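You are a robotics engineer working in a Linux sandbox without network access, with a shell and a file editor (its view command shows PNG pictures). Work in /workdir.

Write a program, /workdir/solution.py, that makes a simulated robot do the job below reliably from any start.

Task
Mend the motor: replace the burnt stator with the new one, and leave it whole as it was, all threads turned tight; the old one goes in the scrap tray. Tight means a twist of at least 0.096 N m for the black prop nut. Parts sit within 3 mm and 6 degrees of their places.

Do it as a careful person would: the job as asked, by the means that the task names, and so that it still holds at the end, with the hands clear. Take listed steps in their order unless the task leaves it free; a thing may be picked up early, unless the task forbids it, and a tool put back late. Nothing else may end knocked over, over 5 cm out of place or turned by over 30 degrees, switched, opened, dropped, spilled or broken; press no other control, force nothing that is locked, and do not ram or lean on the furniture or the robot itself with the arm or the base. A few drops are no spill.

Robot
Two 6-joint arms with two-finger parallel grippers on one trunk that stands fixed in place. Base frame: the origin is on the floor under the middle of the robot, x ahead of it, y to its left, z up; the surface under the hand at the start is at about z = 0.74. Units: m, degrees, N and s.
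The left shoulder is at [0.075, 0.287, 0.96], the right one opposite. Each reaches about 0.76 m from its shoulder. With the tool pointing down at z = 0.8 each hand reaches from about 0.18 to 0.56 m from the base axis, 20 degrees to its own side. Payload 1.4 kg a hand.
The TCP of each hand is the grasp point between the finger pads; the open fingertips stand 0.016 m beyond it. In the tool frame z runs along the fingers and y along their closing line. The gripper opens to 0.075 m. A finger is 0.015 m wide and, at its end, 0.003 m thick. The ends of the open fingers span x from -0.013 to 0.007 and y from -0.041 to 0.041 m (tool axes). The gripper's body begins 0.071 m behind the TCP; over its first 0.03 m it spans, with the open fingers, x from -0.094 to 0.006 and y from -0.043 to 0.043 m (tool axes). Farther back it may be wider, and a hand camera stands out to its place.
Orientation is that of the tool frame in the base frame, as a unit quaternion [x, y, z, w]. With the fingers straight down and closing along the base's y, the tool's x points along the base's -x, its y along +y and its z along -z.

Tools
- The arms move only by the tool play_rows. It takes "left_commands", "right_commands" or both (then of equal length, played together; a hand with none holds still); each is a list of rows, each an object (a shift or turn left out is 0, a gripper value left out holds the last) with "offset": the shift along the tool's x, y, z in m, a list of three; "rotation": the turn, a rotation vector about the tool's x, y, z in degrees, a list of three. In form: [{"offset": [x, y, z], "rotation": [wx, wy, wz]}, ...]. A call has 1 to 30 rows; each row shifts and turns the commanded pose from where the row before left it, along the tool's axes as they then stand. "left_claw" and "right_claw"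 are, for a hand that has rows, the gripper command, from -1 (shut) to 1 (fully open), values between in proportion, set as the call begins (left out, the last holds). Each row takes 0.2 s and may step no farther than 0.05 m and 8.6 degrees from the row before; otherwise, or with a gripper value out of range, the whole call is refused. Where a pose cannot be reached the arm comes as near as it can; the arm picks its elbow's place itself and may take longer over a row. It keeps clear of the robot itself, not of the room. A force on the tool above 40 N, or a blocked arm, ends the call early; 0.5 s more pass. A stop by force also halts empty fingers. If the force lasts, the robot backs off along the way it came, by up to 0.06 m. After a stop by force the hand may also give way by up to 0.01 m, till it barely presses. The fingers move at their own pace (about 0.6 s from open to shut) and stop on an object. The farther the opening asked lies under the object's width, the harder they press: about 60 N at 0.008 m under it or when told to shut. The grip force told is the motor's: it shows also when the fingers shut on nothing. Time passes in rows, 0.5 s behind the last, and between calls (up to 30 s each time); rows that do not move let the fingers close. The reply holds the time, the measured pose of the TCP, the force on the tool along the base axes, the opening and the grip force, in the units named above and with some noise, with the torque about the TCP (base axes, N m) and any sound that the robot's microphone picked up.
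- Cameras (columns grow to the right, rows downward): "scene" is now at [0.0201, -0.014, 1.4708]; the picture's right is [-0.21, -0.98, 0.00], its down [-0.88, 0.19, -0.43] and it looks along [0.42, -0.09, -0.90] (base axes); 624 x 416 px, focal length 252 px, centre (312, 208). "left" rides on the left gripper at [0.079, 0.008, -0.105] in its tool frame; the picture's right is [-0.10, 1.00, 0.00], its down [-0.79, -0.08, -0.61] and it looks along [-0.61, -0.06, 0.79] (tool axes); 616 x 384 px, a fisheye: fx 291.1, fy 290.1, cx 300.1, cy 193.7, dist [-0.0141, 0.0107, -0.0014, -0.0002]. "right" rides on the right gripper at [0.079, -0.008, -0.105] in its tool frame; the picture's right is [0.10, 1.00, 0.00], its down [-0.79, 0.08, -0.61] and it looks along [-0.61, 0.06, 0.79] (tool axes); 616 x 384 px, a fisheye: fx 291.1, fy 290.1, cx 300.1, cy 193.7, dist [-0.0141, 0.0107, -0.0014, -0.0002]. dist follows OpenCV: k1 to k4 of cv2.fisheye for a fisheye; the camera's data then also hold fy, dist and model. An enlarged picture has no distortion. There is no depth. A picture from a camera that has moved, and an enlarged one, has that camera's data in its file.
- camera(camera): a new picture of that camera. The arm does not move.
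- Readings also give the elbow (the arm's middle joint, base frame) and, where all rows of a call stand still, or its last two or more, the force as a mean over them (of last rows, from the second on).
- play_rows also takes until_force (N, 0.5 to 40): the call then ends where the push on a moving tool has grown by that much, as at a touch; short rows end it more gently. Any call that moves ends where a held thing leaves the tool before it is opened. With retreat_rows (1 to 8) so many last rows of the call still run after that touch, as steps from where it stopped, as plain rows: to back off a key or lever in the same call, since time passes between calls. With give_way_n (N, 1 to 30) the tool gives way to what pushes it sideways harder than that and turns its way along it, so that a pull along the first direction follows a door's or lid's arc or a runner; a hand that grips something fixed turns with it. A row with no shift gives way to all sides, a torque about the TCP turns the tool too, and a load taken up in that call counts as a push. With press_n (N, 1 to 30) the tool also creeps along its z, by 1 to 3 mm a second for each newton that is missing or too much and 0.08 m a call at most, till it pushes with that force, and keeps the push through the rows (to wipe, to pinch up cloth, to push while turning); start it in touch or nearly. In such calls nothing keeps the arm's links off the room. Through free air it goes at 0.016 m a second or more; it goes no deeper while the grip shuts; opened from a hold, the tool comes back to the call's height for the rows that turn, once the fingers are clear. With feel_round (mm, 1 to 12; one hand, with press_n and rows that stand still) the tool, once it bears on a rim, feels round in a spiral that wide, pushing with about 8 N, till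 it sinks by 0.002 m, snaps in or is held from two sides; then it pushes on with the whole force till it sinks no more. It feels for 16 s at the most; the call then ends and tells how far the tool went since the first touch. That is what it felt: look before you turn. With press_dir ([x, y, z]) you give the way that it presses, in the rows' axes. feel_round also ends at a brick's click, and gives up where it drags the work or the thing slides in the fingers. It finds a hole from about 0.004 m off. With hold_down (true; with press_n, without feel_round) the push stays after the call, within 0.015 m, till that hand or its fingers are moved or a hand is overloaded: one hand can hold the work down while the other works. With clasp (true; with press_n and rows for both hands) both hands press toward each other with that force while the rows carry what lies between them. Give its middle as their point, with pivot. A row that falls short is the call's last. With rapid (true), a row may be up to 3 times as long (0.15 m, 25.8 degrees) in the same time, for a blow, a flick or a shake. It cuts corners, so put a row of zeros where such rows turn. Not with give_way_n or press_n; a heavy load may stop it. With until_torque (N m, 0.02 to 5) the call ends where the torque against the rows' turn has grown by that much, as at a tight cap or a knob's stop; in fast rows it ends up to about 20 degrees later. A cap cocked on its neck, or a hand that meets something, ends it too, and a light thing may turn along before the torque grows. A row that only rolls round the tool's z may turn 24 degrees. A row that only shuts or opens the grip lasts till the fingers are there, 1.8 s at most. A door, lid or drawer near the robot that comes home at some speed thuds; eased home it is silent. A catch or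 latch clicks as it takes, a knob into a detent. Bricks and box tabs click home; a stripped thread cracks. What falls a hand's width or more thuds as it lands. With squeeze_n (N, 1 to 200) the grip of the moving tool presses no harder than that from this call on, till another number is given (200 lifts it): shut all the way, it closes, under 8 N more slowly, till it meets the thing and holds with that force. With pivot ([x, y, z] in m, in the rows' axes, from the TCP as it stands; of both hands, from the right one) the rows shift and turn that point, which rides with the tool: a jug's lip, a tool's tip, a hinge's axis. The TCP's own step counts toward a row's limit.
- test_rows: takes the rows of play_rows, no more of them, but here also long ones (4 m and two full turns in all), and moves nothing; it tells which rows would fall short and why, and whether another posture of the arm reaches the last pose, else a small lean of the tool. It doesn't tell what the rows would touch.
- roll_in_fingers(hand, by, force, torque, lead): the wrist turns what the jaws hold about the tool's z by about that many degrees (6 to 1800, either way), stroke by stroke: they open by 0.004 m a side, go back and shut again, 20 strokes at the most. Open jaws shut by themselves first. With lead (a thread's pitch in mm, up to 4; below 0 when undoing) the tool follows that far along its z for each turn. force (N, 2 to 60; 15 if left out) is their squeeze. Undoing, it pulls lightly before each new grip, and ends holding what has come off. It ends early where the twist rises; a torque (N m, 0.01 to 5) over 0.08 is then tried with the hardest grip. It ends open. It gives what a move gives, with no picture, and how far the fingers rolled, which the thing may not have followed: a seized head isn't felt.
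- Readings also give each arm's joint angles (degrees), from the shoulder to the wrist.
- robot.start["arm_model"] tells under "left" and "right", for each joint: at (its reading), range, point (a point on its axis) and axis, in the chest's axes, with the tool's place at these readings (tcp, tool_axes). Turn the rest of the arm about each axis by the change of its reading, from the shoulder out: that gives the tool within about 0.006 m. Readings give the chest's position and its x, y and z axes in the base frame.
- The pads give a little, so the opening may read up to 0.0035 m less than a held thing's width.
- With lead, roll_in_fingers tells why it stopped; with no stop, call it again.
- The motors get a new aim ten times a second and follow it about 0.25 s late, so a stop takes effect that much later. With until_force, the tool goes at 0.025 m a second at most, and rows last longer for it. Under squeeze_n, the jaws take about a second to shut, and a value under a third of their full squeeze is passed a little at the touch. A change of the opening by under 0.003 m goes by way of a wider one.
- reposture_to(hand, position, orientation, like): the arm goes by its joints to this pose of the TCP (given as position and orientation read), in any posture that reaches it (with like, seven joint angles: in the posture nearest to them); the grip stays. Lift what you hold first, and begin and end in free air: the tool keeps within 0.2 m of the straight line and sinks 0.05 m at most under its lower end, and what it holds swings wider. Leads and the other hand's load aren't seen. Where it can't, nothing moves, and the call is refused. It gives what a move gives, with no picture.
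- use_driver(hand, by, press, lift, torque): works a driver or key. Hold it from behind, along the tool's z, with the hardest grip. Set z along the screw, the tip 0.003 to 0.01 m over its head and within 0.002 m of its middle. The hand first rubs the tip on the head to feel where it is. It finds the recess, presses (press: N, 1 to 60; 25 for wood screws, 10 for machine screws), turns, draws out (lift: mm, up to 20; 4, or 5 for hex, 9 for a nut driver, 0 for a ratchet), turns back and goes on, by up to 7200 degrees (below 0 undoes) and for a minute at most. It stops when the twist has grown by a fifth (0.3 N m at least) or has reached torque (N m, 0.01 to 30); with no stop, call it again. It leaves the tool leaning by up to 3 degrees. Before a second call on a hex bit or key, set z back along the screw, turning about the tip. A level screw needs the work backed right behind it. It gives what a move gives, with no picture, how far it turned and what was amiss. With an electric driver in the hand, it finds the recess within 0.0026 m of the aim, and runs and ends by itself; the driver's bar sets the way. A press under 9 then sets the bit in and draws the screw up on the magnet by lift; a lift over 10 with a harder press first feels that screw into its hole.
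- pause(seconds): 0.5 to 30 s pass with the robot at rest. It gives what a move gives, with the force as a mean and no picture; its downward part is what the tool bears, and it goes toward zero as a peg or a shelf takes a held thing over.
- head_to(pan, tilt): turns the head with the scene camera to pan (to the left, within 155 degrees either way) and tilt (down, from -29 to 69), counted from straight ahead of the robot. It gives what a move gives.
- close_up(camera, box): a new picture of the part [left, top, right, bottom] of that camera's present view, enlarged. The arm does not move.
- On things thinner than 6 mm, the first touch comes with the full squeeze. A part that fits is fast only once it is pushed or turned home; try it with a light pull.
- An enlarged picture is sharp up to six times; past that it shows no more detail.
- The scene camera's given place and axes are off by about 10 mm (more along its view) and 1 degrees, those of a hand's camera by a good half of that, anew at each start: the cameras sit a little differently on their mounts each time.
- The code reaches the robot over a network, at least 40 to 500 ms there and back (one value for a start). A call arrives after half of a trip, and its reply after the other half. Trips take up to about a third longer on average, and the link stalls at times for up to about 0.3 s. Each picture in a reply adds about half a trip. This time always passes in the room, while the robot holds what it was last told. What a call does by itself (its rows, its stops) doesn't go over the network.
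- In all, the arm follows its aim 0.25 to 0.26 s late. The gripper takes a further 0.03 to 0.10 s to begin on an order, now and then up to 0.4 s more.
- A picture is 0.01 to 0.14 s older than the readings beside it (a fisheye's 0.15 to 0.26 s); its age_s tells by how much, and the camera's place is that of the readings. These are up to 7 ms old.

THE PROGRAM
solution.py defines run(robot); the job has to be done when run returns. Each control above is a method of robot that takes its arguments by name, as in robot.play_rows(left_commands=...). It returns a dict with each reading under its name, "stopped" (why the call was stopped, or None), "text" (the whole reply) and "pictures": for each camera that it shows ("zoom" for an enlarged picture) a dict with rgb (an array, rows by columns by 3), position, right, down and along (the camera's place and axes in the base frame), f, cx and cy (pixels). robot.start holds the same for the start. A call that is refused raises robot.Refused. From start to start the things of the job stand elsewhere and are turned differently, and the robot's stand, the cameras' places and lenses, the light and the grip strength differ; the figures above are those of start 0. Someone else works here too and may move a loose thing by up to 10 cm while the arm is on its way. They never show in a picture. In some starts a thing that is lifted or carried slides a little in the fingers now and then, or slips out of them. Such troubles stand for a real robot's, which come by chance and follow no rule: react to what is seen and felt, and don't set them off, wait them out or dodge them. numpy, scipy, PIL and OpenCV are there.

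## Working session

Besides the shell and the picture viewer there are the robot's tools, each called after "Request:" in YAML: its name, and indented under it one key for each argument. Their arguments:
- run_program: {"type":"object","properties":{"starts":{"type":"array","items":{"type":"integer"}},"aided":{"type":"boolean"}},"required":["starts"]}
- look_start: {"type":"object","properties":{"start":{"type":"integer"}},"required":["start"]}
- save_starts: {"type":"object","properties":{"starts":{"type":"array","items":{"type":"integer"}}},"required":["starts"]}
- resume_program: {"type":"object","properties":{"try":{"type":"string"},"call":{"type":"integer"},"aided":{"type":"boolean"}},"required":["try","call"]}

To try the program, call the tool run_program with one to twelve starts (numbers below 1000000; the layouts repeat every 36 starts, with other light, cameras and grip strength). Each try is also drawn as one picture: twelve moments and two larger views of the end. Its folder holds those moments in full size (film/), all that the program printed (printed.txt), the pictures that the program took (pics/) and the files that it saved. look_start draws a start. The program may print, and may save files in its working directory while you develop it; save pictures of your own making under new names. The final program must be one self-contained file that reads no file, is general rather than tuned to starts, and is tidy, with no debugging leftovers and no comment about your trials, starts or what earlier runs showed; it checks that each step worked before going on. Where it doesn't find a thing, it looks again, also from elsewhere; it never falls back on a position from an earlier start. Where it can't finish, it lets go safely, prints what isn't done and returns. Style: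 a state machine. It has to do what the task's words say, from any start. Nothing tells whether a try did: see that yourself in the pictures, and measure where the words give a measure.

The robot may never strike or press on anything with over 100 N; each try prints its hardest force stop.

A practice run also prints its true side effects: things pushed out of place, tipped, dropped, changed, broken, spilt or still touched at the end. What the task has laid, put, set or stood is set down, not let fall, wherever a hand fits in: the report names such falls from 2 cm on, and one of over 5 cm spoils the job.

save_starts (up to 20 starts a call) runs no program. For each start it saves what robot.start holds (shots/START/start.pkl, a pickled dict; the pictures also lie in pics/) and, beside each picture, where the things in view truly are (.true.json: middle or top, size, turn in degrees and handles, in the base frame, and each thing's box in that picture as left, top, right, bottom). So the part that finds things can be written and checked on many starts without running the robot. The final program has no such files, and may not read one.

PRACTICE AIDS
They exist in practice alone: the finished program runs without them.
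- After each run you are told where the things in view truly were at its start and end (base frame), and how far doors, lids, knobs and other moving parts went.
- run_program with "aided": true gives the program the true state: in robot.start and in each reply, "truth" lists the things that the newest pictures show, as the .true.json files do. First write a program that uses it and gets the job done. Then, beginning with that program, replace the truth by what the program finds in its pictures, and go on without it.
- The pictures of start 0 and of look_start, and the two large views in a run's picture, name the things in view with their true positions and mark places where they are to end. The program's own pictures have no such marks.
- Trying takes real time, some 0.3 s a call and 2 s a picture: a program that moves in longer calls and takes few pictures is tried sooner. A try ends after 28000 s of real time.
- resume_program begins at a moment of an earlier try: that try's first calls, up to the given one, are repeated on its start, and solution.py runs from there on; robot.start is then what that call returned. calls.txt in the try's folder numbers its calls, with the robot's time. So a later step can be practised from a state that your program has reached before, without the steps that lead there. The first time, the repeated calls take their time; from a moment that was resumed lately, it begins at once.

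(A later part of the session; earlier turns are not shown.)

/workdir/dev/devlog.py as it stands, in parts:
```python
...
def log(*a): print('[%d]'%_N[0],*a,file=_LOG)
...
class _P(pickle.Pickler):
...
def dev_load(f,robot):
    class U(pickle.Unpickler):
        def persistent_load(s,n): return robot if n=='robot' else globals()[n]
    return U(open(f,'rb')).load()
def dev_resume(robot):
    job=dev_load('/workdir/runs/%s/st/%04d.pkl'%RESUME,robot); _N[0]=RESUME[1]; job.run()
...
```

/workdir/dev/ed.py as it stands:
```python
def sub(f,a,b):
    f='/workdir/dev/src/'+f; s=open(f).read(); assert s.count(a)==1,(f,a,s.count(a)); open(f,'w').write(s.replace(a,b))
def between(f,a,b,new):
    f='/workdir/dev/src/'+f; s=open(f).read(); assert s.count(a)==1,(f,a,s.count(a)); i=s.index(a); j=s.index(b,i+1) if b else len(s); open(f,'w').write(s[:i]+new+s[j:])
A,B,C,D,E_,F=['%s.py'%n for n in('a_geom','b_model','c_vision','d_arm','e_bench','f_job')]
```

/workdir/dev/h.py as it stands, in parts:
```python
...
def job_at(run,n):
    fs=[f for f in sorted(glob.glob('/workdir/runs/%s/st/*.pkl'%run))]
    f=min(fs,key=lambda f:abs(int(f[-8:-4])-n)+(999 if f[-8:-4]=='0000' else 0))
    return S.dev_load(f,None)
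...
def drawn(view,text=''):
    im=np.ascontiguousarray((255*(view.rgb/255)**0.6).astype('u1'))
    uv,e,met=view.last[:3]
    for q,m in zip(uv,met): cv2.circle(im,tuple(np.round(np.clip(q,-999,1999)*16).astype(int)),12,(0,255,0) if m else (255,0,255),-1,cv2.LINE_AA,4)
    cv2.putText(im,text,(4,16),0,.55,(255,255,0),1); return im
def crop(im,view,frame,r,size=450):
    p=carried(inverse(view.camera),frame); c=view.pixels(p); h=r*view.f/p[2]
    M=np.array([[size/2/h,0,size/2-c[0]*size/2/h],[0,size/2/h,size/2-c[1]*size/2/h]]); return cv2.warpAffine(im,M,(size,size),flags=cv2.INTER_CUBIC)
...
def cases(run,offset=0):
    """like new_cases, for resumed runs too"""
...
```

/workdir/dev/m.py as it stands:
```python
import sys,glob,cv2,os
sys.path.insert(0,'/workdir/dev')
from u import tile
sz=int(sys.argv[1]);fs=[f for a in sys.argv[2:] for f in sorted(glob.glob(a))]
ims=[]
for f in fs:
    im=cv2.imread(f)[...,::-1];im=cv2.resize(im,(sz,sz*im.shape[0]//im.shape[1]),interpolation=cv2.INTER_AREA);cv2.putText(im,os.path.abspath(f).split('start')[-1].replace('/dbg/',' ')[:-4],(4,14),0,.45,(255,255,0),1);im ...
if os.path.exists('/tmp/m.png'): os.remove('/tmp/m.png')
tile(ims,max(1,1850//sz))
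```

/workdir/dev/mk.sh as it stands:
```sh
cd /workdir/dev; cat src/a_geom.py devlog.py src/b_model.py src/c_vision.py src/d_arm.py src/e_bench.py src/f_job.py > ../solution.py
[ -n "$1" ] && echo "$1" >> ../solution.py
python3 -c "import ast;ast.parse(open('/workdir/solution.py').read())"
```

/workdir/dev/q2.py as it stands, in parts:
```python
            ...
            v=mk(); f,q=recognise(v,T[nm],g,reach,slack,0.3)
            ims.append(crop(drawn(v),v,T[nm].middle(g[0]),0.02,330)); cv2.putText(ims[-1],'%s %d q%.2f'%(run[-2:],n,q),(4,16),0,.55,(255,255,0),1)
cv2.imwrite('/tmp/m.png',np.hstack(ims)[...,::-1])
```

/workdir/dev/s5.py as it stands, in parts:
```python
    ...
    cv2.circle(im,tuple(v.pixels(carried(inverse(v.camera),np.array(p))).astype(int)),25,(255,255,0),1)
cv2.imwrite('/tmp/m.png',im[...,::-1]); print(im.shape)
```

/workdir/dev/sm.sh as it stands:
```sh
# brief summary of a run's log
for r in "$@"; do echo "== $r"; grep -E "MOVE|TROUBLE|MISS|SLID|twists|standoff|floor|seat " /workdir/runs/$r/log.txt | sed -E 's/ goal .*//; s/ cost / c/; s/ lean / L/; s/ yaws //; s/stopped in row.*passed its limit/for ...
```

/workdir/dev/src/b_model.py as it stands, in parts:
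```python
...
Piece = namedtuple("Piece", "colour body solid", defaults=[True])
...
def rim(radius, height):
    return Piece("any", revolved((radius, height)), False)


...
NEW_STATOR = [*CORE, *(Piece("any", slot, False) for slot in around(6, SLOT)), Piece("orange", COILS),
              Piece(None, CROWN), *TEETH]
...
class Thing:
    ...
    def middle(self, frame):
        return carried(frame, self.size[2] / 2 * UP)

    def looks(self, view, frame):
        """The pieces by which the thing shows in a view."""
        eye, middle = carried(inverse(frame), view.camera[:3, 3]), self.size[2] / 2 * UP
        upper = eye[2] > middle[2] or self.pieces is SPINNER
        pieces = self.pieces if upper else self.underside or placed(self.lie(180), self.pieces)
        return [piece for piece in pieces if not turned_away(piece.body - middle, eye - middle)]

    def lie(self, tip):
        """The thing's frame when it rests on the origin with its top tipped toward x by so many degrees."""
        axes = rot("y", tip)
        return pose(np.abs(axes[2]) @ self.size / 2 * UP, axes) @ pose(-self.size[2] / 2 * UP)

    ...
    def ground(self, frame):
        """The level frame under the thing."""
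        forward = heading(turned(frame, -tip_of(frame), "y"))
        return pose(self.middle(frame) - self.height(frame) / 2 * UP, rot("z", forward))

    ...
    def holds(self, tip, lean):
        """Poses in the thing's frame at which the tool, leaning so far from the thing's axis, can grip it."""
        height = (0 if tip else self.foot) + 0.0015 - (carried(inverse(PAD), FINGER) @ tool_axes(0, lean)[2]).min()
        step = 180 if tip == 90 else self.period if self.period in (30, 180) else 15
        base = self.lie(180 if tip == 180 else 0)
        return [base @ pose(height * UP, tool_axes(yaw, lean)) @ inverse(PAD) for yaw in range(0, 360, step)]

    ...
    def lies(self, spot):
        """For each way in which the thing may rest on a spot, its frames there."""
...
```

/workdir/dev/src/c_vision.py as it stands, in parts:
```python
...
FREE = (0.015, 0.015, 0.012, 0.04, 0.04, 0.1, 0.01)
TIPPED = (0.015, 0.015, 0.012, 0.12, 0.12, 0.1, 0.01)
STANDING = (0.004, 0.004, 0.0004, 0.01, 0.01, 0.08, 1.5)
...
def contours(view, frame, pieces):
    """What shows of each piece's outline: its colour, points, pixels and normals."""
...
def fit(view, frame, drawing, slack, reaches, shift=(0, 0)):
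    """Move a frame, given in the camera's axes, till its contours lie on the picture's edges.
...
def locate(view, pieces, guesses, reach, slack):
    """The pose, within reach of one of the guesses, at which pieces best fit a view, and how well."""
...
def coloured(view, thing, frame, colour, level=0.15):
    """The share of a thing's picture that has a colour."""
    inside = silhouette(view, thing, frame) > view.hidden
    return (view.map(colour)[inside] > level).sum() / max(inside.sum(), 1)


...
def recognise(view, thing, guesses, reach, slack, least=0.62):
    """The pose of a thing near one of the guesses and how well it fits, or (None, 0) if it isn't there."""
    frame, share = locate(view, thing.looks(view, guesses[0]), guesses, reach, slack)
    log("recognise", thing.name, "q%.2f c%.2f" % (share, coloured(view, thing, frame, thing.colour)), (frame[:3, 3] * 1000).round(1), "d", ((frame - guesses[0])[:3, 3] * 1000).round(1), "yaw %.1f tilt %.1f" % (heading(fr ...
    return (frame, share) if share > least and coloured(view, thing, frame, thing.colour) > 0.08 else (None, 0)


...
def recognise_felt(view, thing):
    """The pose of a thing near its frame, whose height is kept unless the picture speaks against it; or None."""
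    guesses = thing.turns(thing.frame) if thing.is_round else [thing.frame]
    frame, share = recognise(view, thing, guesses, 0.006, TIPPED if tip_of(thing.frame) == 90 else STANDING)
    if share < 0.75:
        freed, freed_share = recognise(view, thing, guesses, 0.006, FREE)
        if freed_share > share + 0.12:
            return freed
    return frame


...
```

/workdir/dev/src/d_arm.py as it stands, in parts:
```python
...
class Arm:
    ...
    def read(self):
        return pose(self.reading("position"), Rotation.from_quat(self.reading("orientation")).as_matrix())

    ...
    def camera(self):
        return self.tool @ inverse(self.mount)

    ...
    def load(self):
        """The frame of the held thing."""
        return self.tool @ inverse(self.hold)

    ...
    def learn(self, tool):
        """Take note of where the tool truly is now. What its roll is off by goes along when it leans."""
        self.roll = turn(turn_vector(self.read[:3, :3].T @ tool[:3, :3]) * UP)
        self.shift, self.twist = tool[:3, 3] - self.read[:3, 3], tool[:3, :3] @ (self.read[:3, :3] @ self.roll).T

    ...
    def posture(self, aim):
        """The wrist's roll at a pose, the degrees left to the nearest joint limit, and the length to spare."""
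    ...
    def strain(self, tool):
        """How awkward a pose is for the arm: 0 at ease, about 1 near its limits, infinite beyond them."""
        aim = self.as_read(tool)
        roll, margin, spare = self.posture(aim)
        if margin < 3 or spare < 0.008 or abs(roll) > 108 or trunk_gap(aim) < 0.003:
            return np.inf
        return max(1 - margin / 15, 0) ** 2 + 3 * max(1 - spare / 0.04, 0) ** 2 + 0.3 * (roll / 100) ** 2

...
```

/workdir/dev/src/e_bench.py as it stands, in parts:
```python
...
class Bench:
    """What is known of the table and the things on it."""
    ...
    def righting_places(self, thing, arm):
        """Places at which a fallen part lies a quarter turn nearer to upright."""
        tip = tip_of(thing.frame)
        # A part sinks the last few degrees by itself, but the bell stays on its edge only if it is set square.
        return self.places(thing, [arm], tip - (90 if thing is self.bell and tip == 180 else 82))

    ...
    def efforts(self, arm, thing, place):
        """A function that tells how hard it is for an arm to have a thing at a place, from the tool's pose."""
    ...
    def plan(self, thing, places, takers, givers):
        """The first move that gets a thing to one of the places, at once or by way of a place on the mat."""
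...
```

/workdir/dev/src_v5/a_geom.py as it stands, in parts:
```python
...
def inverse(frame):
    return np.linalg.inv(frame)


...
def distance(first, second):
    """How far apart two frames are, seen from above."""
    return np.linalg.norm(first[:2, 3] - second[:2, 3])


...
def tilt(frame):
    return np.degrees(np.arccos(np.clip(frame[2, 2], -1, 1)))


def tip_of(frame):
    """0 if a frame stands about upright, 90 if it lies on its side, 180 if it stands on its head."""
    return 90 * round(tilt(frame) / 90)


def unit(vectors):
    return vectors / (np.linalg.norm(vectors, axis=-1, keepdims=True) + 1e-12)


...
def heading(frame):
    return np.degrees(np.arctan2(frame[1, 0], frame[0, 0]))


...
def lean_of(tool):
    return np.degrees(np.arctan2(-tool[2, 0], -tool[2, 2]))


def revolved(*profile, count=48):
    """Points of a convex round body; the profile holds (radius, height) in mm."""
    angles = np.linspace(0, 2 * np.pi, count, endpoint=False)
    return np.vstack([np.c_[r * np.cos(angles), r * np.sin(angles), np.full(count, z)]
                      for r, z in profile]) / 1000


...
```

```bash
cd /workdir/dev; cat > e2.py <<'E'
from ed import *
sub(C,'''    frame, share = recognise(view, thing, guesses, 0.006, TIPPED if tip_of(thing.frame) == 90 else STANDING)
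''','''    # From low down, a slight error in the height would be a large one in the distance.
    grazing = unit(view.camera[:3, 3] - thing.middle(thing.frame))[2] < 0.4
    frame, share = recognise(view, thing, guesses, 0.006, TIPPED if grazing or tip_of(thing.frame) == 90 else STANDING)
''')
E
./py e2.py; sh mk.sh; grep "TRUTH.*nut" ../runs/049_start78/log.txt | head; cat > l1.py <<'E'
from h import *
from multiprocessing import Pool
cv2.setNumThreads(1)
NAMES={'prop nut':'black prop nut','bell':'motor bell','spinner':'red spinner','collar':'orange collar'}
def one(run):
    T={t.name:t for t in Bench().things}; seen=set(); out=[]
    TR=[(int(m.group(1)),m.group(2),int(m.group(3))) for m in re.finditer(r'\[(\d+)\] +TRUTH (.*?) \[.*tilt (\d+)',open('/workdir/runs/%s/log.txt'%run).read())]
    for n,nm,mk,g,reach,slack,frame in cases(run):
        if n in seen or nm not in sys.argv[1].split(',') or reach not in (0.0225,0.03): continue
        seen.add(n); v=mk(); t=T[nm]; t.fallen=True
        if v.camera[2,3]>1.2: continue
        true=([x[2] for x in TR if x[1]==NAMES[nm] and x[0]<=n] or [0])[-1]
        sc={}
        for gs in t.lies(t.ground(g[0])):
            f,q=recognise(v,t,gs,reach,TIPPED if tip_of(gs[0])==90 else FREE)
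            if f is not None:
                e=(q-.6)*sum(len(p) for _,p,_,_ in contours(v,inverse(v.camera)@f,t.looks(v,gs[0])))
                sc[tip_of(gs[0])]=max(sc.get(tip_of(gs[0]),(0,0)),(round(e),round(float(q),2)))
        best=max(sc,key=sc.get) if sc else None
        out.append('%s %s %d %s el%.0f true %d %s'%('ok ' if best is not None and abs(best-true)<45 else 'BAD',run,n,nm,np.degrees(np.arcsin(unit(v.camera[:3,3]-frame[:3,3])[2])),true,sc))
    return out
runs=[os.path.basename(d) for g in sys.argv[2:] for d in sorted(glob.glob('/workdir/runs/'+g))]
for o in Pool(2).imap(one,runs): print(*o,sep='\n') if o else 0
E
time ./py l1.py 'prop nut' '049_*' '038_*' '034_*' | cut -c1-130
```

```text
[0]       TRUTH black prop nut [0.385, -0.07] [0.74, 0.752] yaw -33.0 tilt 180
[783]       TRUTH black prop nut [0.425, -0.049] [0.74, 0.752] yaw 72.0 tilt 180
[784]       TRUTH black prop nut [0.425, -0.049] [0.76, 0.772] yaw 72.0 tilt 180
[786]       TRUTH black prop nut [0.476, -0.211] [0.877, 0.89] yaw -55.0 tilt 178
[788]       TRUTH black prop nut [0.474, -0.212] [0.869, 0.882] yaw -55.0 tilt 178
[791]       TRUTH black prop nut [0.476, -0.211] [0.864, 0.878] yaw -55.0 tilt 178
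[793]       TRUTH black prop nut [0.474, -0.211] [0.861, 0.875] yaw -55.0 tilt 178
[796]       TRUTH black prop nut [0.475, -0.211] [0.862, 0.875] yaw -55.0 tilt 178
[797]       TRUTH black prop nut [0.475, -0.211] [0.861, 0.874] yaw -55.0 tilt 178
[798]       TRUTH black prop nut [0.476, -0.211] [0.86, 0.873] yaw -55.0 tilt 178
ok  049_start78 595 prop nut el62 true 180 {0: (36, 0.85), 180: (55, 0.84)}
BAD 049_start78 599 prop nut el37 true 180 {}
BAD 049_start78 770 prop nut el66 true 180 {0: (52, 0.94), 180: (50, 0.8)}
ok  038_start105 167 prop nut el62 true 0 {0: (52, 0.88)}
ok  038_start26 162 prop nut el61 true 0 {0: (44, 0.86)}
ok  038_start26 502 prop nut el64 true 0 {0: (37, 0.85)}
ok  038_start35 164 prop nut el62 true 0 {0: (58, 0.95)}
ok  038_start74 165 prop nut el61 true 0 {0: (67, 0.96), 180: (27, 0.69)}
ok  038_start74 543 prop nut el60 true 0 {0: (57, 0.96)}
ok  038_start78 165 prop nut el57 true 0 {0: (53, 0.91)}
ok  038_start78 571 prop nut el60 true 0 {0: (44, 0.9)}
ok  038_start78 595 prop nut el65 true 180 {0: (24, 0.78), 90: (5, 0.64), 180: (44, 0.81)}
ok  038_start78 599 prop nut el38 true 180 {180: (12, 0.66)}
ok  038_start78 619 prop nut el67 true 180 {0: (51, 0.93), 180: (65, 0.86)}
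ok  038_start78 623 prop nut el57 true 180 {0: (46, 0.91), 180: (57, 0.84)}
ok  038_start78 627 prop nut el67 true 180 {0: (36, 0.86), 90: (4, 0.65), 180: (46, 0.82)}
BAD 038_start78 631 prop nut el38 true 180 {0: (33, 0.82), 180: (21, 0.7)}
ok  038_start78 661 prop nut el83 true 90 {90: (42, 0.98)}
ok  038_start78 665 prop nut el80 true 90 {90: (33, 0.93)}
ok  038_start78 669 prop nut el80 true 90 {90: (30, 0.9)}
ok  038_start80 180 prop nut el62 true 0 {0: (57, 0.94)}
ok  038_start80 553 prop nut el63 true 0 {0: (38, 0.86)}
ok  038_start82 161 prop nut el62 true 0 {0: (61, 0.94)}
ok  038_start82 517 prop nut el66 true 0 {0: (54, 0.94)}
ok  038_start84 177 prop nut el57 true 0 {0: (61, 0.94)}
ok  038_start84 534 prop nut el60 true 0 {0: (53, 0.94)}
ok  038_start97 157 prop nut el45 true 0 {0: (62, 0.94), 90: (10, 0.66)}
ok  038_start97 481 prop nut el66 true 0 {0: (56, 0.96)}
ok  034_start29 166 prop nut el62 true 0 {0: (56, 0.93)}
ok  034_start29 481 prop nut el65 true 0 {0: (41, 0.89)}
ok  034_start30 143 prop nut el60 true 0 {0: (60, 0.94)}
ok  034_start30 436 prop nut el64 true 0 {0: (53, 0.94)}
ok  034_start31 163 prop nut el62 true 0 {0: (56, 0.92)}
ok  034_start31 522 prop nut el65 true 0 {0: (43, 0.89)}
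ok  034_start32 487 prop nut el54 true 180 {0: (41, 0.88), 90: (15, 0.7), 180: (68, 0.91)}
BAD 034_start32 491 prop nut el33 true 180 {0: (38, 0.86), 180: (38, 0.79)}
ok  034_start32 520 prop nut el84 true 90 {90: (39, 0.96)}
ok  034_start32 524 prop nut el86 true 90 {90: (34, 0.96)}
ok  034_start32 555 prop nut el25 true 0 {0: (40, 0.82)}
ok  034_start32 559 prop nut el46 true 0 {0: (42, 0.89), 90: (10, 0.67)}
ok  034_start34 160 prop nut el60 true 0 {0: (58, 0.94)}
ok  034_start34 540 prop nut el63 true 0 {0: (49, 0.93)}
real	1m4.947s
user	1m21.901s
sys	0m1.332s
```

```bash
cd /workdir/dev; cat > s7.py <<'E'
from h import *
t=Bench().nut; ims=[]
W={'049_start78':(599,770),'038_start78':(631,619),'034_start32':(487,491)}
for run,ns in W.items():
  seen=set()
  for n,nm,mk,g,reach,slack,frame in cases(run):
    if n in seen or n not in ns: continue
    seen.add(n); v=mk(); g0=t.ground(g[0])@t.lie(180)
    f,q=locate(v,t.looks(v,g0),[g0],0.0225,FREE)
    im=crop(drawn(v),v,t.middle(f),0.016,500); cv2.putText(im,'%s %d q%.2f'%(run,n,q),(4,16),0,.55,(255,255,0),1); ims.append(im)
cv2.imwrite('/tmp/m.png',np.vstack([np.hstack(ims[:3]),np.hstack(ims[3:])])[...,::-1])
E
./py s7.py
```

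```text
(no output)
```

View /tmp/m.png

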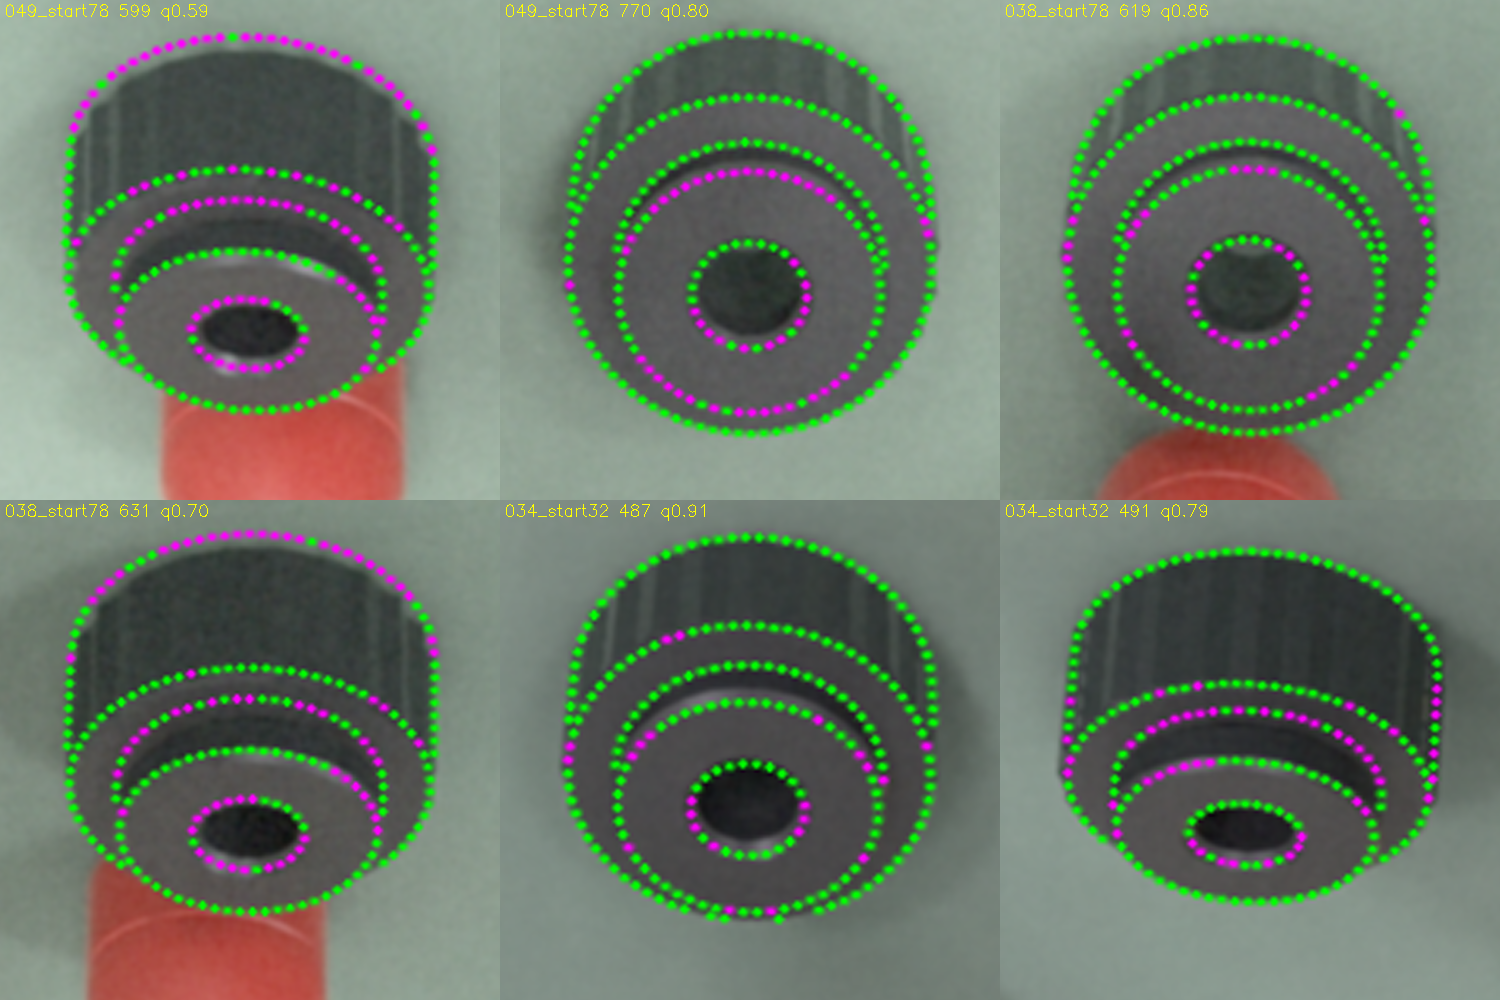

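```bash
cd /workdir/dev; cat > s7.py <<'E'
from h import *
t=Bench().nut; V=[]
W={'049_start78':(595,599,608,610,770),'038_start78':(595,599,608,631,619,623,627,640),'034_start32':(487,491,500)}
def model(p): return [rim(p[0],p[1]),Piece("any",revolved((p[2],p[3]))),Piece("any",revolved((p[4],0.3),(p[4],p[5]))),Piece("any",revolved((p[6],p[7]))),Piece("any",revolved((11.7,p[7]+.25),(11.7,p[8])))]
p=np.array([3.15,0.3,8.4,0.2,8.5,3.0,11.6,3.1,11.5])
for run,ns in W.items():
  seen=set()
  for n,nm,mk,g,reach,slack,frame in cases(run):
    if n in seen or n not in ns: continue
    seen.add(n); v=mk(); g0=t.ground(g[0])@t.lie(180)
    V.append((v,locate(v,model(p),[g0],0.0225,TIPPED)[0]))
def sc(p): return np.array([fit(v,inverse(v.camera)@f,lambda fr:contours(v,fr,model(p)),TIPPED,(3,2))[1] for v,f in V])
best=sc(p).mean(); print(best)
for it in range(3):
  for k in range(len(p)):
    for d in (-.3,.3,-.15,.15):
        q=p.copy(); q[k]+=d; s=sc(q).mean()
        if s>best+.001: best,p=s,q
  print(best,p)
print(sc(p).round(2))
E
time ./py s7.py
```

```text
0.8620133239422041
0.8916629631738399 [ 3.    0.3   8.7   0.35  8.2   3.   11.6   3.1  11.5 ]
0.9014381134789442 [ 3.    0.3   8.55  0.35  8.2   3.   11.6   3.1  11.5 ]
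0.9014381134789442 [ 3.    0.3   8.55  0.35  8.2   3.   11.6   3.1  11.5 ]
[0.95 0.94 0.85 0.74 0.89 0.93 0.97 0.71 0.89 0.89 0.98 0.96 0.94 0.97 0.97 0.83]
real	0m18.747s
user	0m17.268s
sys	0m0.451s
```

```bash
cd /workdir/dev; cat > e2.py <<'E'
from ed import *
between(B,'NUT_UNDERSIDE = ','COLLAR = ','''NUT_UNDERSIDE = [rim(3, 0.3), Piece("any", revolved((8.55, 0.35))), Piece("any", revolved((8.2, 0.3), (8.2, 3))),
                 Piece("any", revolved((11.6, 3.1))), Piece("any", revolved((11.7, 3.35), (11.7, 11.5)))]
''')
E
./py e2.py; sh mk.sh; ./py l1.py 'prop nut' '049_*' '038_*' '034_*' '032_*' | cut -c1-130 | grep -E "180|BAD"
```

```text
ok  049_start78 595 prop nut el62 true 180 {0: (36, 0.85), 180: (81, 0.96)}
ok  049_start78 599 prop nut el37 true 180 {180: (70, 0.95)}
ok  049_start78 770 prop nut el66 true 180 {0: (52, 0.94), 180: (67, 0.88)}
ok  038_start74 165 prop nut el61 true 0 {0: (67, 0.96), 180: (21, 0.67)}
ok  038_start78 165 prop nut el57 true 0 {0: (53, 0.91), 180: (13, 0.65)}
ok  038_start78 595 prop nut el65 true 180 {0: (24, 0.78), 90: (5, 0.64), 180: (68, 0.94)}
ok  038_start78 599 prop nut el38 true 180 {180: (70, 0.93)}
ok  038_start78 619 prop nut el67 true 180 {0: (51, 0.93), 180: (71, 0.91)}
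ok  038_start78 623 prop nut el57 true 180 {0: (46, 0.91), 180: (72, 0.91)}
ok  038_start78 627 prop nut el67 true 180 {0: (36, 0.86), 90: (4, 0.65), 180: (76, 0.98)}
ok  038_start78 631 prop nut el38 true 180 {0: (33, 0.82), 180: (77, 0.97)}
ok  038_start80 180 prop nut el62 true 0 {0: (57, 0.94)}
ok  034_start32 487 prop nut el54 true 180 {0: (41, 0.88), 90: (15, 0.7), 180: (79, 0.96)}
ok  034_start32 491 prop nut el33 true 180 {0: (38, 0.86), 180: (72, 0.96)}
ok  032_start24 166 prop nut el61 true 0 {0: (54, 0.94), 180: (6, 0.62)}
ok  032_start24 480 prop nut el64 true 0 {0: (51, 0.95), 180: (7, 0.63)}
```

```bash
cd /workdir/dev; sh mk.sh "RESUME=('038_start78',590);DEV_TROUBLES=10"
```

```text
(no output)
```

Request:
resume_program:
  try: "038_start78"
  call: 590
  aided: true

```text
start 78: the program ran to its end; ended at 1181 s after 72 calls; force stops 0; side effects: none; picture: runs/050_start78/film.png
truly, at the start (base frame, m): motor test stand middle [0.475, -0.212, 0.798], turned -173.0 degrees; stator middle [0.519, 0.037, 0.748], turned -133.0 degrees; motor bell middle [0.475, -0.212, 0.805], turned -173.0 degrees; long propeller middle [0.475, -0.212, 0.821], turned -83.0 degrees; orange collar middle [0.475, -0.212, 0.83], turned -173.0 degrees; black prop nut middle [0.475, -0.212, 0.841], turned -173.0 degrees; red spinner middle [0.475, -0.212, 0.858], turned -173.0 degrees; burnt stator middle [0.475, -0.212, 0.794], turned -173.0 degrees; scrap top [0.608, -0.047, 0.744], turned -170.0 degrees; red motor arm middle [0.41, -0.47, 0.76], turned -45.0 degrees; silver motor arm middle [0.367, -0.514, 0.76], turned -45.0 degrees; silver motor arm middle [0.323, -0.557, 0.76], turned -45.0 degrees; red motor arm middle [0.279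, -0.601, 0.76], turned -45.0 degrees
truly, at the end (base frame, m): motor test stand middle [0.475, -0.212, 0.798], turned -173.0 degrees; stator middle [0.475, -0.212, 0.794], turned -113.0 degrees; motor bell middle [0.476, -0.212, 0.805], turned -173.0 degrees; long propeller middle [0.476, -0.212, 0.821], turned -83.0 degrees; orange collar middle [0.476, -0.212, 0.83], turned -173.0 degrees; black prop nut middle [0.302, -0.137, 0.752], turned -29.0 degrees; red spinner middle [0.427, -0.042, 0.75], turned -130.0 degrees; burnt stator middle [0.601, -0.051, 0.752], turned -139.0 degrees; scrap top [0.608, -0.047, 0.744], turned -170.0 degrees; silver motor arm middle [0.323, -0.557, 0.76], turned -45.0 degrees; silver motor arm middle [0.367, -0.514, 0.76], turned -45.0 degrees; red motor arm middle [0.279, -0.601, 0.76], turned -45.0 degrees; red motor arm middle [0.41, -0.47, 0.76], turned -45.0 degrees; green canopy middle [0.46, -0.641, 0.75], turned -135.0 degrees; blue flight controller middle [0.509, -0.577, 0.744], turned -135.0 degrees; green power board middle [0.4, -0.701, 0.748], turned -135.0 degrees
pick_up: the prop nut doesn't lie the way it seemed to
pick_up: the fingers shut to 0.0 mm, which is not the prop nut's width
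pick_up: the prop nut doesn't show where it was
pick_up: the prop nut doesn't lie the way it seemed to
pick_up: the prop nut doesn't lie the way it seemed to
choose: no way was found to move the prop nut
choose: no way was found to move the prop nut
choose: no way was found to move the prop nut
choose: no way was found to move the prop nut
```

```bash
cd /workdir/dev; sh sm.sh 050_start78 | cut -c1-170; grep "TRUTH.*\(nut\|spinner\)" ../runs/050_start78/log.txt; grep -E "^(\[| \.)(599|60[0-9]|61[0-5])" ../runs/050_start78/log.txt | grep -vE "recognise.* q0\.[0-6]" | cut -c1-170; python3 m.py 500 '../runs/050_start78/dbg/599_*.jpg' '../runs/050_start78/dbg/60[0-9]_*.jpg' '../runs/050_start78/dbg/61[0-2]_*.jpg'
```

```text
== 050_start78

[593] MOVE prop nut right c0.39 L5[27, 81];
[595] TROUBLE the prop nut doesn't lie the way it seemed to;
[597] MOVE prop nut right c2.70 L43 tip 180>98[27, -90]; floor -1.4;
[616] TROUBLE the fingers shut to 0.0 mm, which is not the prop nut's width;
[619] MOVE prop nut right c3.06 L43 tip 180>98[58, 75];
[621] TROUBLE the prop nut doesn't show where it was;
[623] MOVE prop nut right c0.43 L-0[28, -99];
[625] TROUBLE the prop nut doesn't lie the way it seemed to;
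[627] MOVE prop nut left c3.16 L-40 tip 180>98[-152, -120]; floor 4.2; floor 6.4;
[655] MOVE prop nut right c1.19 L-20[-14, 111];
[657] TROUBLE the prop nut doesn't lie the way it seemed to;
[659] TROUBLE no way was found to move the prop nut;
[660] TROUBLE no way was found to move the prop nut;
[661] TROUBLE no way was found to move the prop nut;
[662] TROUBLE no way was found to move the prop nut;
[0]       TRUTH black prop nut [0.385, -0.07] [0.74, 0.752] yaw -33.0 tilt 180
[0]       TRUTH red spinner [0.403, -0.058] [0.74, 0.76] yaw -180.0 tilt 0
[616]       TRUTH black prop nut [0.402, -0.058] [0.74, 0.752] yaw 20.0 tilt 180
[616]       TRUTH red spinner [0.427, -0.042] [0.74, 0.76] yaw -130.0 tilt 0
[639]       TRUTH black prop nut [0.402, -0.058] [0.74, 0.753] yaw 20.0 tilt 180
[640]       TRUTH black prop nut [0.402, -0.059] [0.765, 0.777] yaw 20.0 tilt 180
[642]       TRUTH black prop nut [0.302, -0.139] [0.803, 0.831] yaw 19.0 tilt 99
[645]       TRUTH black prop nut [0.301, -0.138] [0.762, 0.791] yaw 19.0 tilt 99
[646]       TRUTH black prop nut [0.302, -0.138] [0.741, 0.77] yaw 19.0 tilt 99
[647]       TRUTH black prop nut [0.301, -0.138] [0.739, 0.768] yaw 19.0 tilt 99
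[648]       TRUTH black prop nut [0.301, -0.138] [0.738, 0.767] yaw 19.0 tilt 99
[649]       TRUTH black prop nut [0.301, -0.138] [0.738, 0.767] yaw 18.0 tilt 98
[651]       TRUTH black prop nut [0.302, -0.137] [0.739, 0.766] yaw -29.0 tilt 90
[599] recognise prop nut q0.77 c0.98 [402.2 -95.7 736.1] d [ 14.6 -12.8 -15.9] yaw 132.3 tilt 178.3
 .600 r 9  t 980.3 p [401.3 -97.9 749.8] lag [-1.  -1.8  0.3] [-0.4  0.5 -0.9] F [-0.41, 0.01, 0.84] Tz -0.04 w 38.9 0.1 
 .601 r 5  t 982.0 p [401.6 -97.4 738.2] lag [-0.7 -1.3  0.4] [-0.4  0.5 -0.8] F [-0.16, 0.12, 0.77] Tz -0.04 w 38.9 0.0 
 .602 r 3  t 983.3 p [401.5 -97.4 736.2] lag [-0.9 -1.3  0.4] [-0.4  0.5 -0.8] F [-0.46, -0.24, 0.99] Tz -0.05 w 38.9 0.0 
 .603 r 3  t 984.5 p [402.  -97.1 733.8] lag [-0.4 -1.1 -0. ] [-0.4  0.4 -0.8] F [-0.36, 0.16, 0.86] Tz -0.03 w 38.9 0.1 
 .604 r 3  t 985.7 p [401.2 -97.2 731.9] lag [-1.2 -1.   0.1] [-0.4  0.5 -0.8] F [-0.66, -0.23, 1.22] Tz -0.01 w 38.9 0.1 
 .605 r 3  t 986.9 p [401.3 -97.2 731.4] lag [-1.2 -1.1  1.6] [-0.5  0.5 -0.7] F [-3.02, -1.71, 6.04] Tz -0.09 w 38.9 0.0 
 .606 r 3  t 988.1 p [401.5 -97.2 731.7] lag [-1.  -1.2  0.3] [-0.5  0.5 -0.7] F [-2.87, -1.07, 5.28] Tz -0.07 w 38.9 0.1 
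[606] floor -1.4
 .607 r 3  t 989.4 p [402.1 -97.1 732.5] lag [-0.3 -1.  -1.9] [-0.4  0.3 -0.8] F [0.53, 0.58, -1.2] Tz -0.05 w 38.9 0.0 
[608] recognise prop nut q0.76 c0.99 [396.  -93.2 734.7] d [-6.4  2.6 -0. ] yaw 131.8 tilt 176.6
 .609 r 3  t 991.0 p [395.4 -94.7 734.2] lag [-0.6 -1.1 -1.3] [-0.4  0.4  0.3] F [1.07, 0.21, -0.98] Tz -0.04 w 38.9 0.0 
[610] recognise prop nut q0.78 c0.98 [394.7 -91.7 735.1] d [-1.3  1.8  0.4] yaw 132.5 tilt 177.4
 .611 r 3  t 992.6 p [395.1 -91.9 735.9] lag [-0.2 -1.  -1.1] [-0.2  0.2  0.2] F [0.28, 0.09, -1.53] Tz 0.01 w 38.9 0.1 
 .612 r 3  t 993.8 p [395.1 -92.7 735. ] lag [ 0.2 -1.7  0.8] [-0.3  0.3  0.1] F [-0.05, 0.03, 0.86] Tz 0.01 w 38.9 0.0 
 .613 r 3  t 995.0 p [393.9 -92.4 733.3] lag [-0.9 -1.8  0.8] [-0.5  0.4  0.1] F [-0.16, -0.05, 1.1] Tz 0.01 w 38.9 0.1 
 .614 r 3  t 996.2 p [393.9 -92.4 733.1] lag [-1.4 -2.   0.6] [-0.5  0.4  0.1] F [-0.61, -0.54, 0.93] Tz 0.05 w 38.9 0.0 
 .615 r 3  t 997.5 p [395.6 -91.7 732.5] lag [-0.2 -1.6  0. ] [-0.4  0.4  0.1] F [-0.79, -0.7, 0.85] Tz -0.02 w 38.9 0.1 
```

View /tmp/m.png

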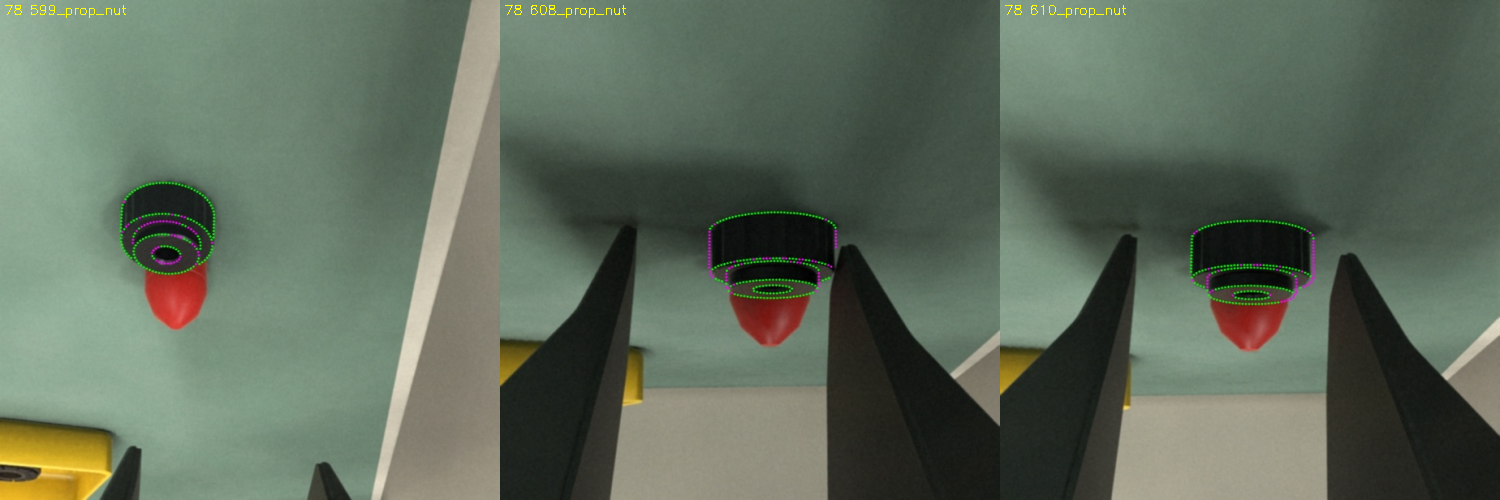

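```bash
cd /workdir/dev; python3 - <<'E'
s=open('devlog.py').read()
s=s.replace('''    return U(open(f,'rb')).load()
''','''    job=U(open(f,'rb')).load()
    for old,new in zip(job.bench.things,Bench().things): old.pieces,old.underside=new.pieces,new.underside
    for a in job.arms: a.learn(a.tool)
    return job
''')
open('devlog.py','w').write(s)
E
sh mk.sh; cat > s7.py <<'E'
from h import *
j=job_at('050_start78',659); b=j.bench; t=b.nut
print(t.frame[:3,3],heading(t.ground(t.frame)),tilt(t.frame))
for a in j.arms:
    e=b.efforts(a,t,t.frame)
    for lean in (-46,-20,0,20,40,52,90):
        print(a.side,lean,[(round(lean_of(t.frame@h)),round(float(a.strain(t.frame@h)),1),round(float(e(t.frame@h)),1),round(a.posture(t.frame@h)[0])) for h in t.holds(90,lean)])
m=b.plan(t,b.righting_places(t,j.main),j.arms,j.arms); print(m.cost)
E
./py s7.py; grep "^\[657" ../runs/050_start78/log.txt | grep -E "q0.[7-9]"; grep -n "def lean_of" -A6 src/a_geom.py
```

```text
[ 0.2091 -0.1508  0.752 ] -45.78712309463175 90.0
right -46 [(-136, inf, inf, 58), (44, inf, inf, 122)]
right -20 [(-110, inf, inf, 25), (70, inf, inf, 155)]
right 0 [(-90, inf, inf, 0), (90, inf, inf, 180)]
right 20 [(-70, 0.0, inf, -21), (110, inf, inf, -159)]
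right 40 [(-50, 0.0, inf, -38), (130, inf, inf, -142)]
right 52 [(-38, 0.1, inf, -48), (142, inf, inf, -132)]
right 90 [(0, inf, inf, -77), (180, inf, inf, -103)]
left -46 [(-136, inf, inf, -16), (44, inf, inf, -164)]
left -20 [(-110, inf, inf, -7), (70, inf, inf, -173)]
left 0 [(-90, inf, inf, 0), (90, inf, inf, 180)]
left 20 [(-70, inf, inf, 7), (110, inf, inf, 173)]
left 40 [(-50, inf, inf, 13), (130, inf, inf, 167)]
left 52 [(-38, inf, inf, 16), (142, inf, inf, 164)]
left 90 [(0, inf, inf, 23), (180, inf, inf, 157)]
inf
[657] recognise prop nut q0.74 c0.21 [ 238.9 -136.1  742.2] d [24.4  9.8 -9.8] yaw -45.5 tilt 81.8
96:def lean_of(tool):
97-    return np.degrees(np.arctan2(-tool[2, 0], -tool[2, 2]))
98-
99-
100-def revolved(*profile, count=48):
101-    """Points of a convex round body; the profile holds (radius, height) in mm."""
102-    angles = np.linspace(0, 2 * np.pi, count, endpoint=False)
```

```bash
cd /workdir/dev; grep -E "^(\[| \.)(65[0-9])" ../runs/050_start78/log.txt | grep -vE "recognise.* q0\.[0-6]" | cut -c1-150; python3 m.py 600 '../runs/050_start78/dbg/65[3-7]_prop*.jpg'
```

```text
 .650 l 3  t 1130.8 p [ 315.7 -137.7  759. ] lag [ 1.5 -0.8  1. ] [ 0.2  0.1 -0.2] F [0.1, 0.36, 2.58] Tz -0.02 w 22.7 54.1 
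[650] floor 6.4
[651]       TRUTH black prop nut [0.302, -0.137] [0.739, 0.766] yaw -29.0 tilt 90
 .651 l 1 {'left_claw': 0.032} t 1131.8 p [ 315.9 -137.3  758.6] lag [ 1.7 -0.4  0.6] [ 0.2  0.1 -0.2] F [0.63, -0.56, 0.62] Tz 0.0 w 38.6 0.0 
 .652 l 7  t 1133.8 p [ 316.1 -138.3  794.9] lag [ 1.8 -1.3 -2.2] [-0.1 -0.1 -0.2] F [0.11, -0.23, -0.98] Tz -0.01 w 38.6 0.1 
[653] recognise prop nut q0.92 c0.96 [ 317.5 -135.5  759.7] d [0.5 0.3 0.6] yaw -113.1 tilt 88.3
[653] recognise prop nut q0.97 c0.97 [ 309.1 -149.6  759.1] d [-0.2 -5.   0.1] yaw -72.1 tilt 90.8
[653] recognise prop nut q0.97 c0.96 [ 309.3 -149.6  759.2] d [-1.7 -3.5  0.1] yaw -100.5 tilt 90.6
[653] recognise prop nut q0.96 c0.97 [ 309.7 -149.6  759.2] d [-3.6 -2.8  0.1] yaw -100.1 tilt 90.4
[653] recognise prop nut q0.74 c0.95 [ 324.4 -135.   761.6] d [4.5 4.4 2.5] yaw -166.1 tilt 85.9
[653] recognise prop nut q0.85 c0.96 [ 317.  -136.   759.6] d [-1.8  1.3  0.5] yaw 4.6 tilt 90.4
[653] STATE survey prop nut cpu 112
 .654 l 25  t 1141.7 p [ 222.   242.2 1006.2] lag [ 4.  -1.6  0.2] [ 0.1 -0.3 -0.5] F [0.43, -0.07, -0.3] Tz 0.0 w 38.6 0.1 
[655] mat shares {'motor': 0.02, 'scrap': 0.07, 'spinn': 0.0, 'burnt': 0.0, 'prop ': 0.73}
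[655] recognise spinner q1.00 c0.84 [439.6 -51.9 738.9] d [ 0.6 -0.1 -1.1] yaw 0.0 tilt 0.1
[655] likely prop nut [ 0.2075 -0.1425] 0 0.49
[655] recognise prop nut q0.90 c0.13 [ 215.6 -161.3  752.7] d [  5.8 -13.2   0.7] yaw -54.1 tilt 98.5
[655] recognise prop nut q0.93 c0.10 [ 222.5 -154.9  752.5] d [10.8 -8.1  0.5] yaw -45.2 tilt 100.7
[655] recognise prop nut q0.77 c0.07 [ 214.8 -143.6  755.6] d [11.5 -5.4  3.6] yaw -45.9 tilt 84.9
[655] STATE choose prop nut cpu 113
[655] MOVE prop nut right cost 1.19 lean -20 yaws [-14, 111] goal [ 0.4861 -0.2237  0.835 ] 6
[655] STATE pick_up prop nut cpu 113
 .656 r 20 {'right_claw': 0.032} t 1147.7 p [ 218.8 -153.3  798. ] lag [ 0.6 -2.7  1.7] [-0.2 -0.1  0.7] F [-0.12, -0.19, 0.24] Tz 0.05 w 38.9 0.1 
[657] recognise prop nut q0.74 c0.21 [ 238.9 -136.1  742.2] d [24.4  9.8 -9.8] yaw -45.5 tilt 81.8
[657] TROUBLE the prop nut doesn't lie the way it seemed to
[657] STATE recover prop nut cpu 114
[657] STATE survey prop nut cpu 114
 .658 r 18  t 1153.4 p [ 230.6 -409.5 1007.5] lag [ 1.2 -1.2 -0.5] [-0.1 -0.1 -0.5] F [-0.94, 0.39, -0.82] Tz 0.0 w 38.9 0.1 
[659] mat shares {'motor': 0.02, 'scrap': 0.07, 'spinn': 0.0, 'burnt': 0.0, 'prop ': 0.86}
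[659] recognise spinner q1.00 c0.84 [439.6 -51.9 738.9] d [ 0.6 -0.1 -1.1] yaw 0.0 tilt 0.1
[659] likely prop nut [ 0.21   -0.1425] 0 0.51
[659] recognise prop nut q0.93 c0.12 [ 217.  -159.9  752.4] d [  4.7 -11.9   0.4] yaw -53.5 tilt 98.5
[659] recognise prop nut q0.93 c0.10 [ 223.9 -153.7  752.2] d [ 9.6 -7.   0.2] yaw -45.1 tilt 100.9
[659] recognise prop nut q0.77 c0.09 [ 212.9 -145.3  755.3] d [ 5.2 -8.4  3.3] yaw -50.7 tilt 86.2
[659] recognise prop nut q0.73 c0.08 [ 214.6 -144.2  754.7] d [ 8.9 -5.9  2.7] yaw -43.2 tilt 84.8
[659] STATE choose prop nut cpu 115
[659] TROUBLE no way was found to move the prop nut
[659] STATE recover prop nut cpu 124
[659] STATE survey prop nut cpu 124
```

View /tmp/m.png

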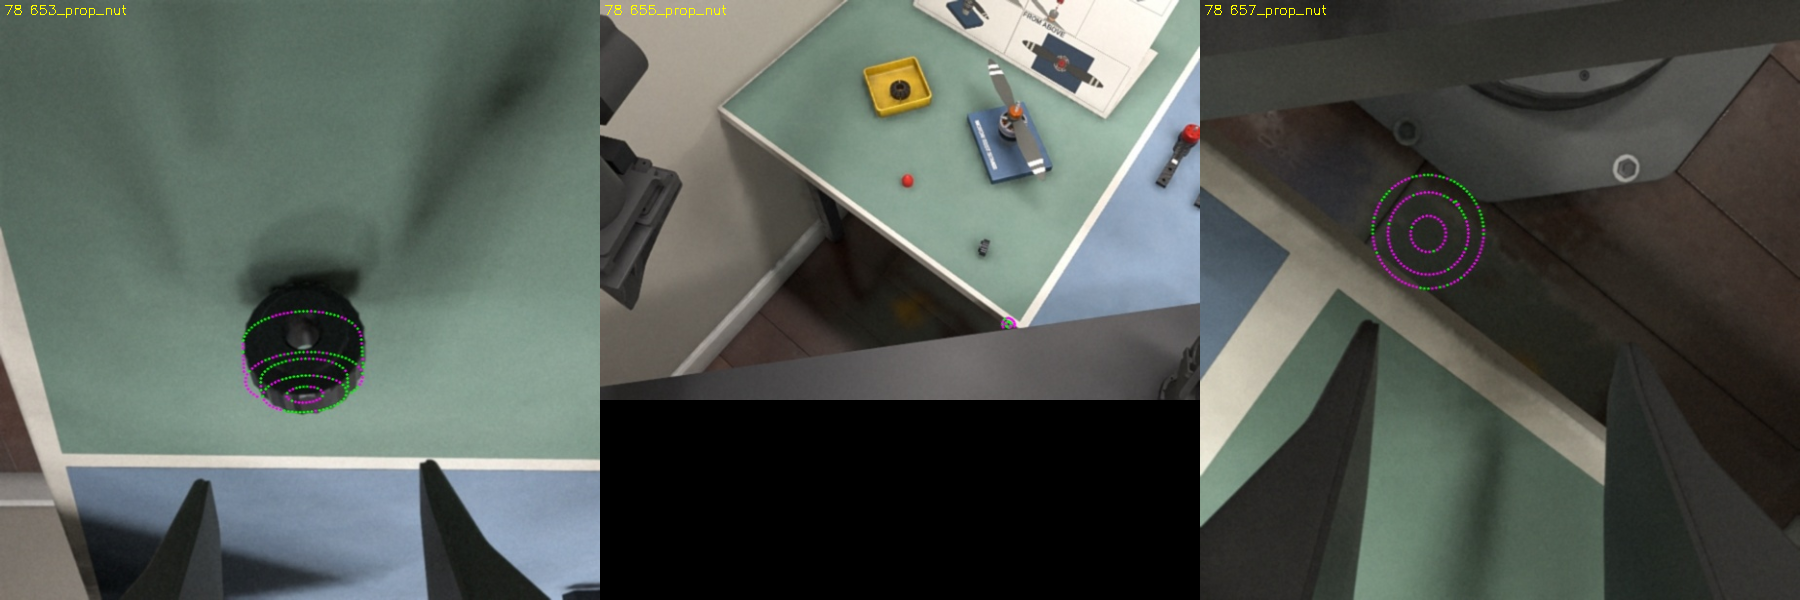

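```bash
cd /workdir/dev; cat > e2.py <<'E'
from ed import *
sub(C,'''    return (frame, share) if share > least and coloured(view, thing, frame, thing.colour) > 0.08 else (None, 0)
''','''    tinted = coloured(view, thing, frame, thing.colour) > (0.08 if thing.pieces is NEW_STATOR else 0.22)
    return (frame, share) if share > least and tinted else (None, 0)
''')
E
./py e2.py; sh mk.sh "RESUME=('038_start78',590);DEV_TROUBLES=10"
```

```text
(no output)
```

Request:
resume_program:
  try: "038_start78"
  call: 590
  aided: true

```text
start 78: the program ran to its end; ended at 1268 s after 103 calls; force stops 0; side effects: none; picture: runs/051_start78/film.png
truly, at the start (base frame, m): motor test stand middle [0.475, -0.212, 0.798], turned -173.0 degrees; stator middle [0.519, 0.037, 0.748], turned -133.0 degrees; motor bell middle [0.475, -0.212, 0.805], turned -173.0 degrees; long propeller middle [0.475, -0.212, 0.821], turned -83.0 degrees; orange collar middle [0.475, -0.212, 0.83], turned -173.0 degrees; black prop nut middle [0.475, -0.212, 0.841], turned -173.0 degrees; red spinner middle [0.475, -0.212, 0.858], turned -173.0 degrees; burnt stator middle [0.475, -0.212, 0.794], turned -173.0 degrees; scrap top [0.608, -0.047, 0.744], turned -170.0 degrees; red motor arm middle [0.41, -0.47, 0.76], turned -45.0 degrees; silver motor arm middle [0.367, -0.514, 0.76], turned -45.0 degrees; silver motor arm middle [0.323, -0.557, 0.76], turned -45.0 degrees; red motor arm middle [0.279, -0.601, 0.76], turned -45.0 degrees
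truly, at the end (base frame, m): motor test stand middle [0.475, -0.212, 0.798], turned -173.0 degrees; stator middle [0.475, -0.212, 0.794], turned -113.0 degrees; motor bell middle [0.476, -0.212, 0.805], turned -173.0 degrees; long propeller middle [0.476, -0.212, 0.821], turned -83.0 degrees; orange collar middle [0.476, -0.212, 0.83], turned -173.0 degrees; black prop nut middle [0.505, -0.027, 0.746], turned -179.0 degrees; red spinner middle [0.542, -0.009, 0.75], turned -59.0 degrees; burnt stator middle [0.601, -0.051, 0.752], turned -139.0 degrees; scrap top [0.608, -0.047, 0.744], turned -170.0 degrees; scrap tray middle [0.608, -0.047, 0.752], turned -170.0 degrees; silver motor arm middle [0.323, -0.557, 0.76], turned -45.0 degrees; silver motor arm middle [0.367, -0.514, 0.76], turned -45.0 degrees; red motor arm middle [0.279, -0.601, 0.76], turned -45.0 degrees; red motor arm middle [0.41, -0.47, 0.76], turned -45.0 degrees; motor leaflet middle [0.72, -0.312, 0.873], turned -137.0 degrees; green canopy middle [0.46, -0.641, 0.75], turned -135.0 degrees
pick_up: the prop nut doesn't lie the way it seemed to
pick_up: the prop nut doesn't show where it was
pick_up: the prop nut doesn't lie the way it seemed to
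pick_up: the fingers shut to 0.0 mm, which is not the prop nut's width
pick_up: the prop nut doesn't lie the way it seemed to
pick_up: the fingers shut to 0.0 mm, which is not the prop nut's width
pick_up: the fingers shut to 0.0 mm, which is not the prop nut's width
pick_up: the prop nut doesn't lie the way it seemed to
pick_up: the fingers shut to 0.0 mm, which is not the prop nut's width
```

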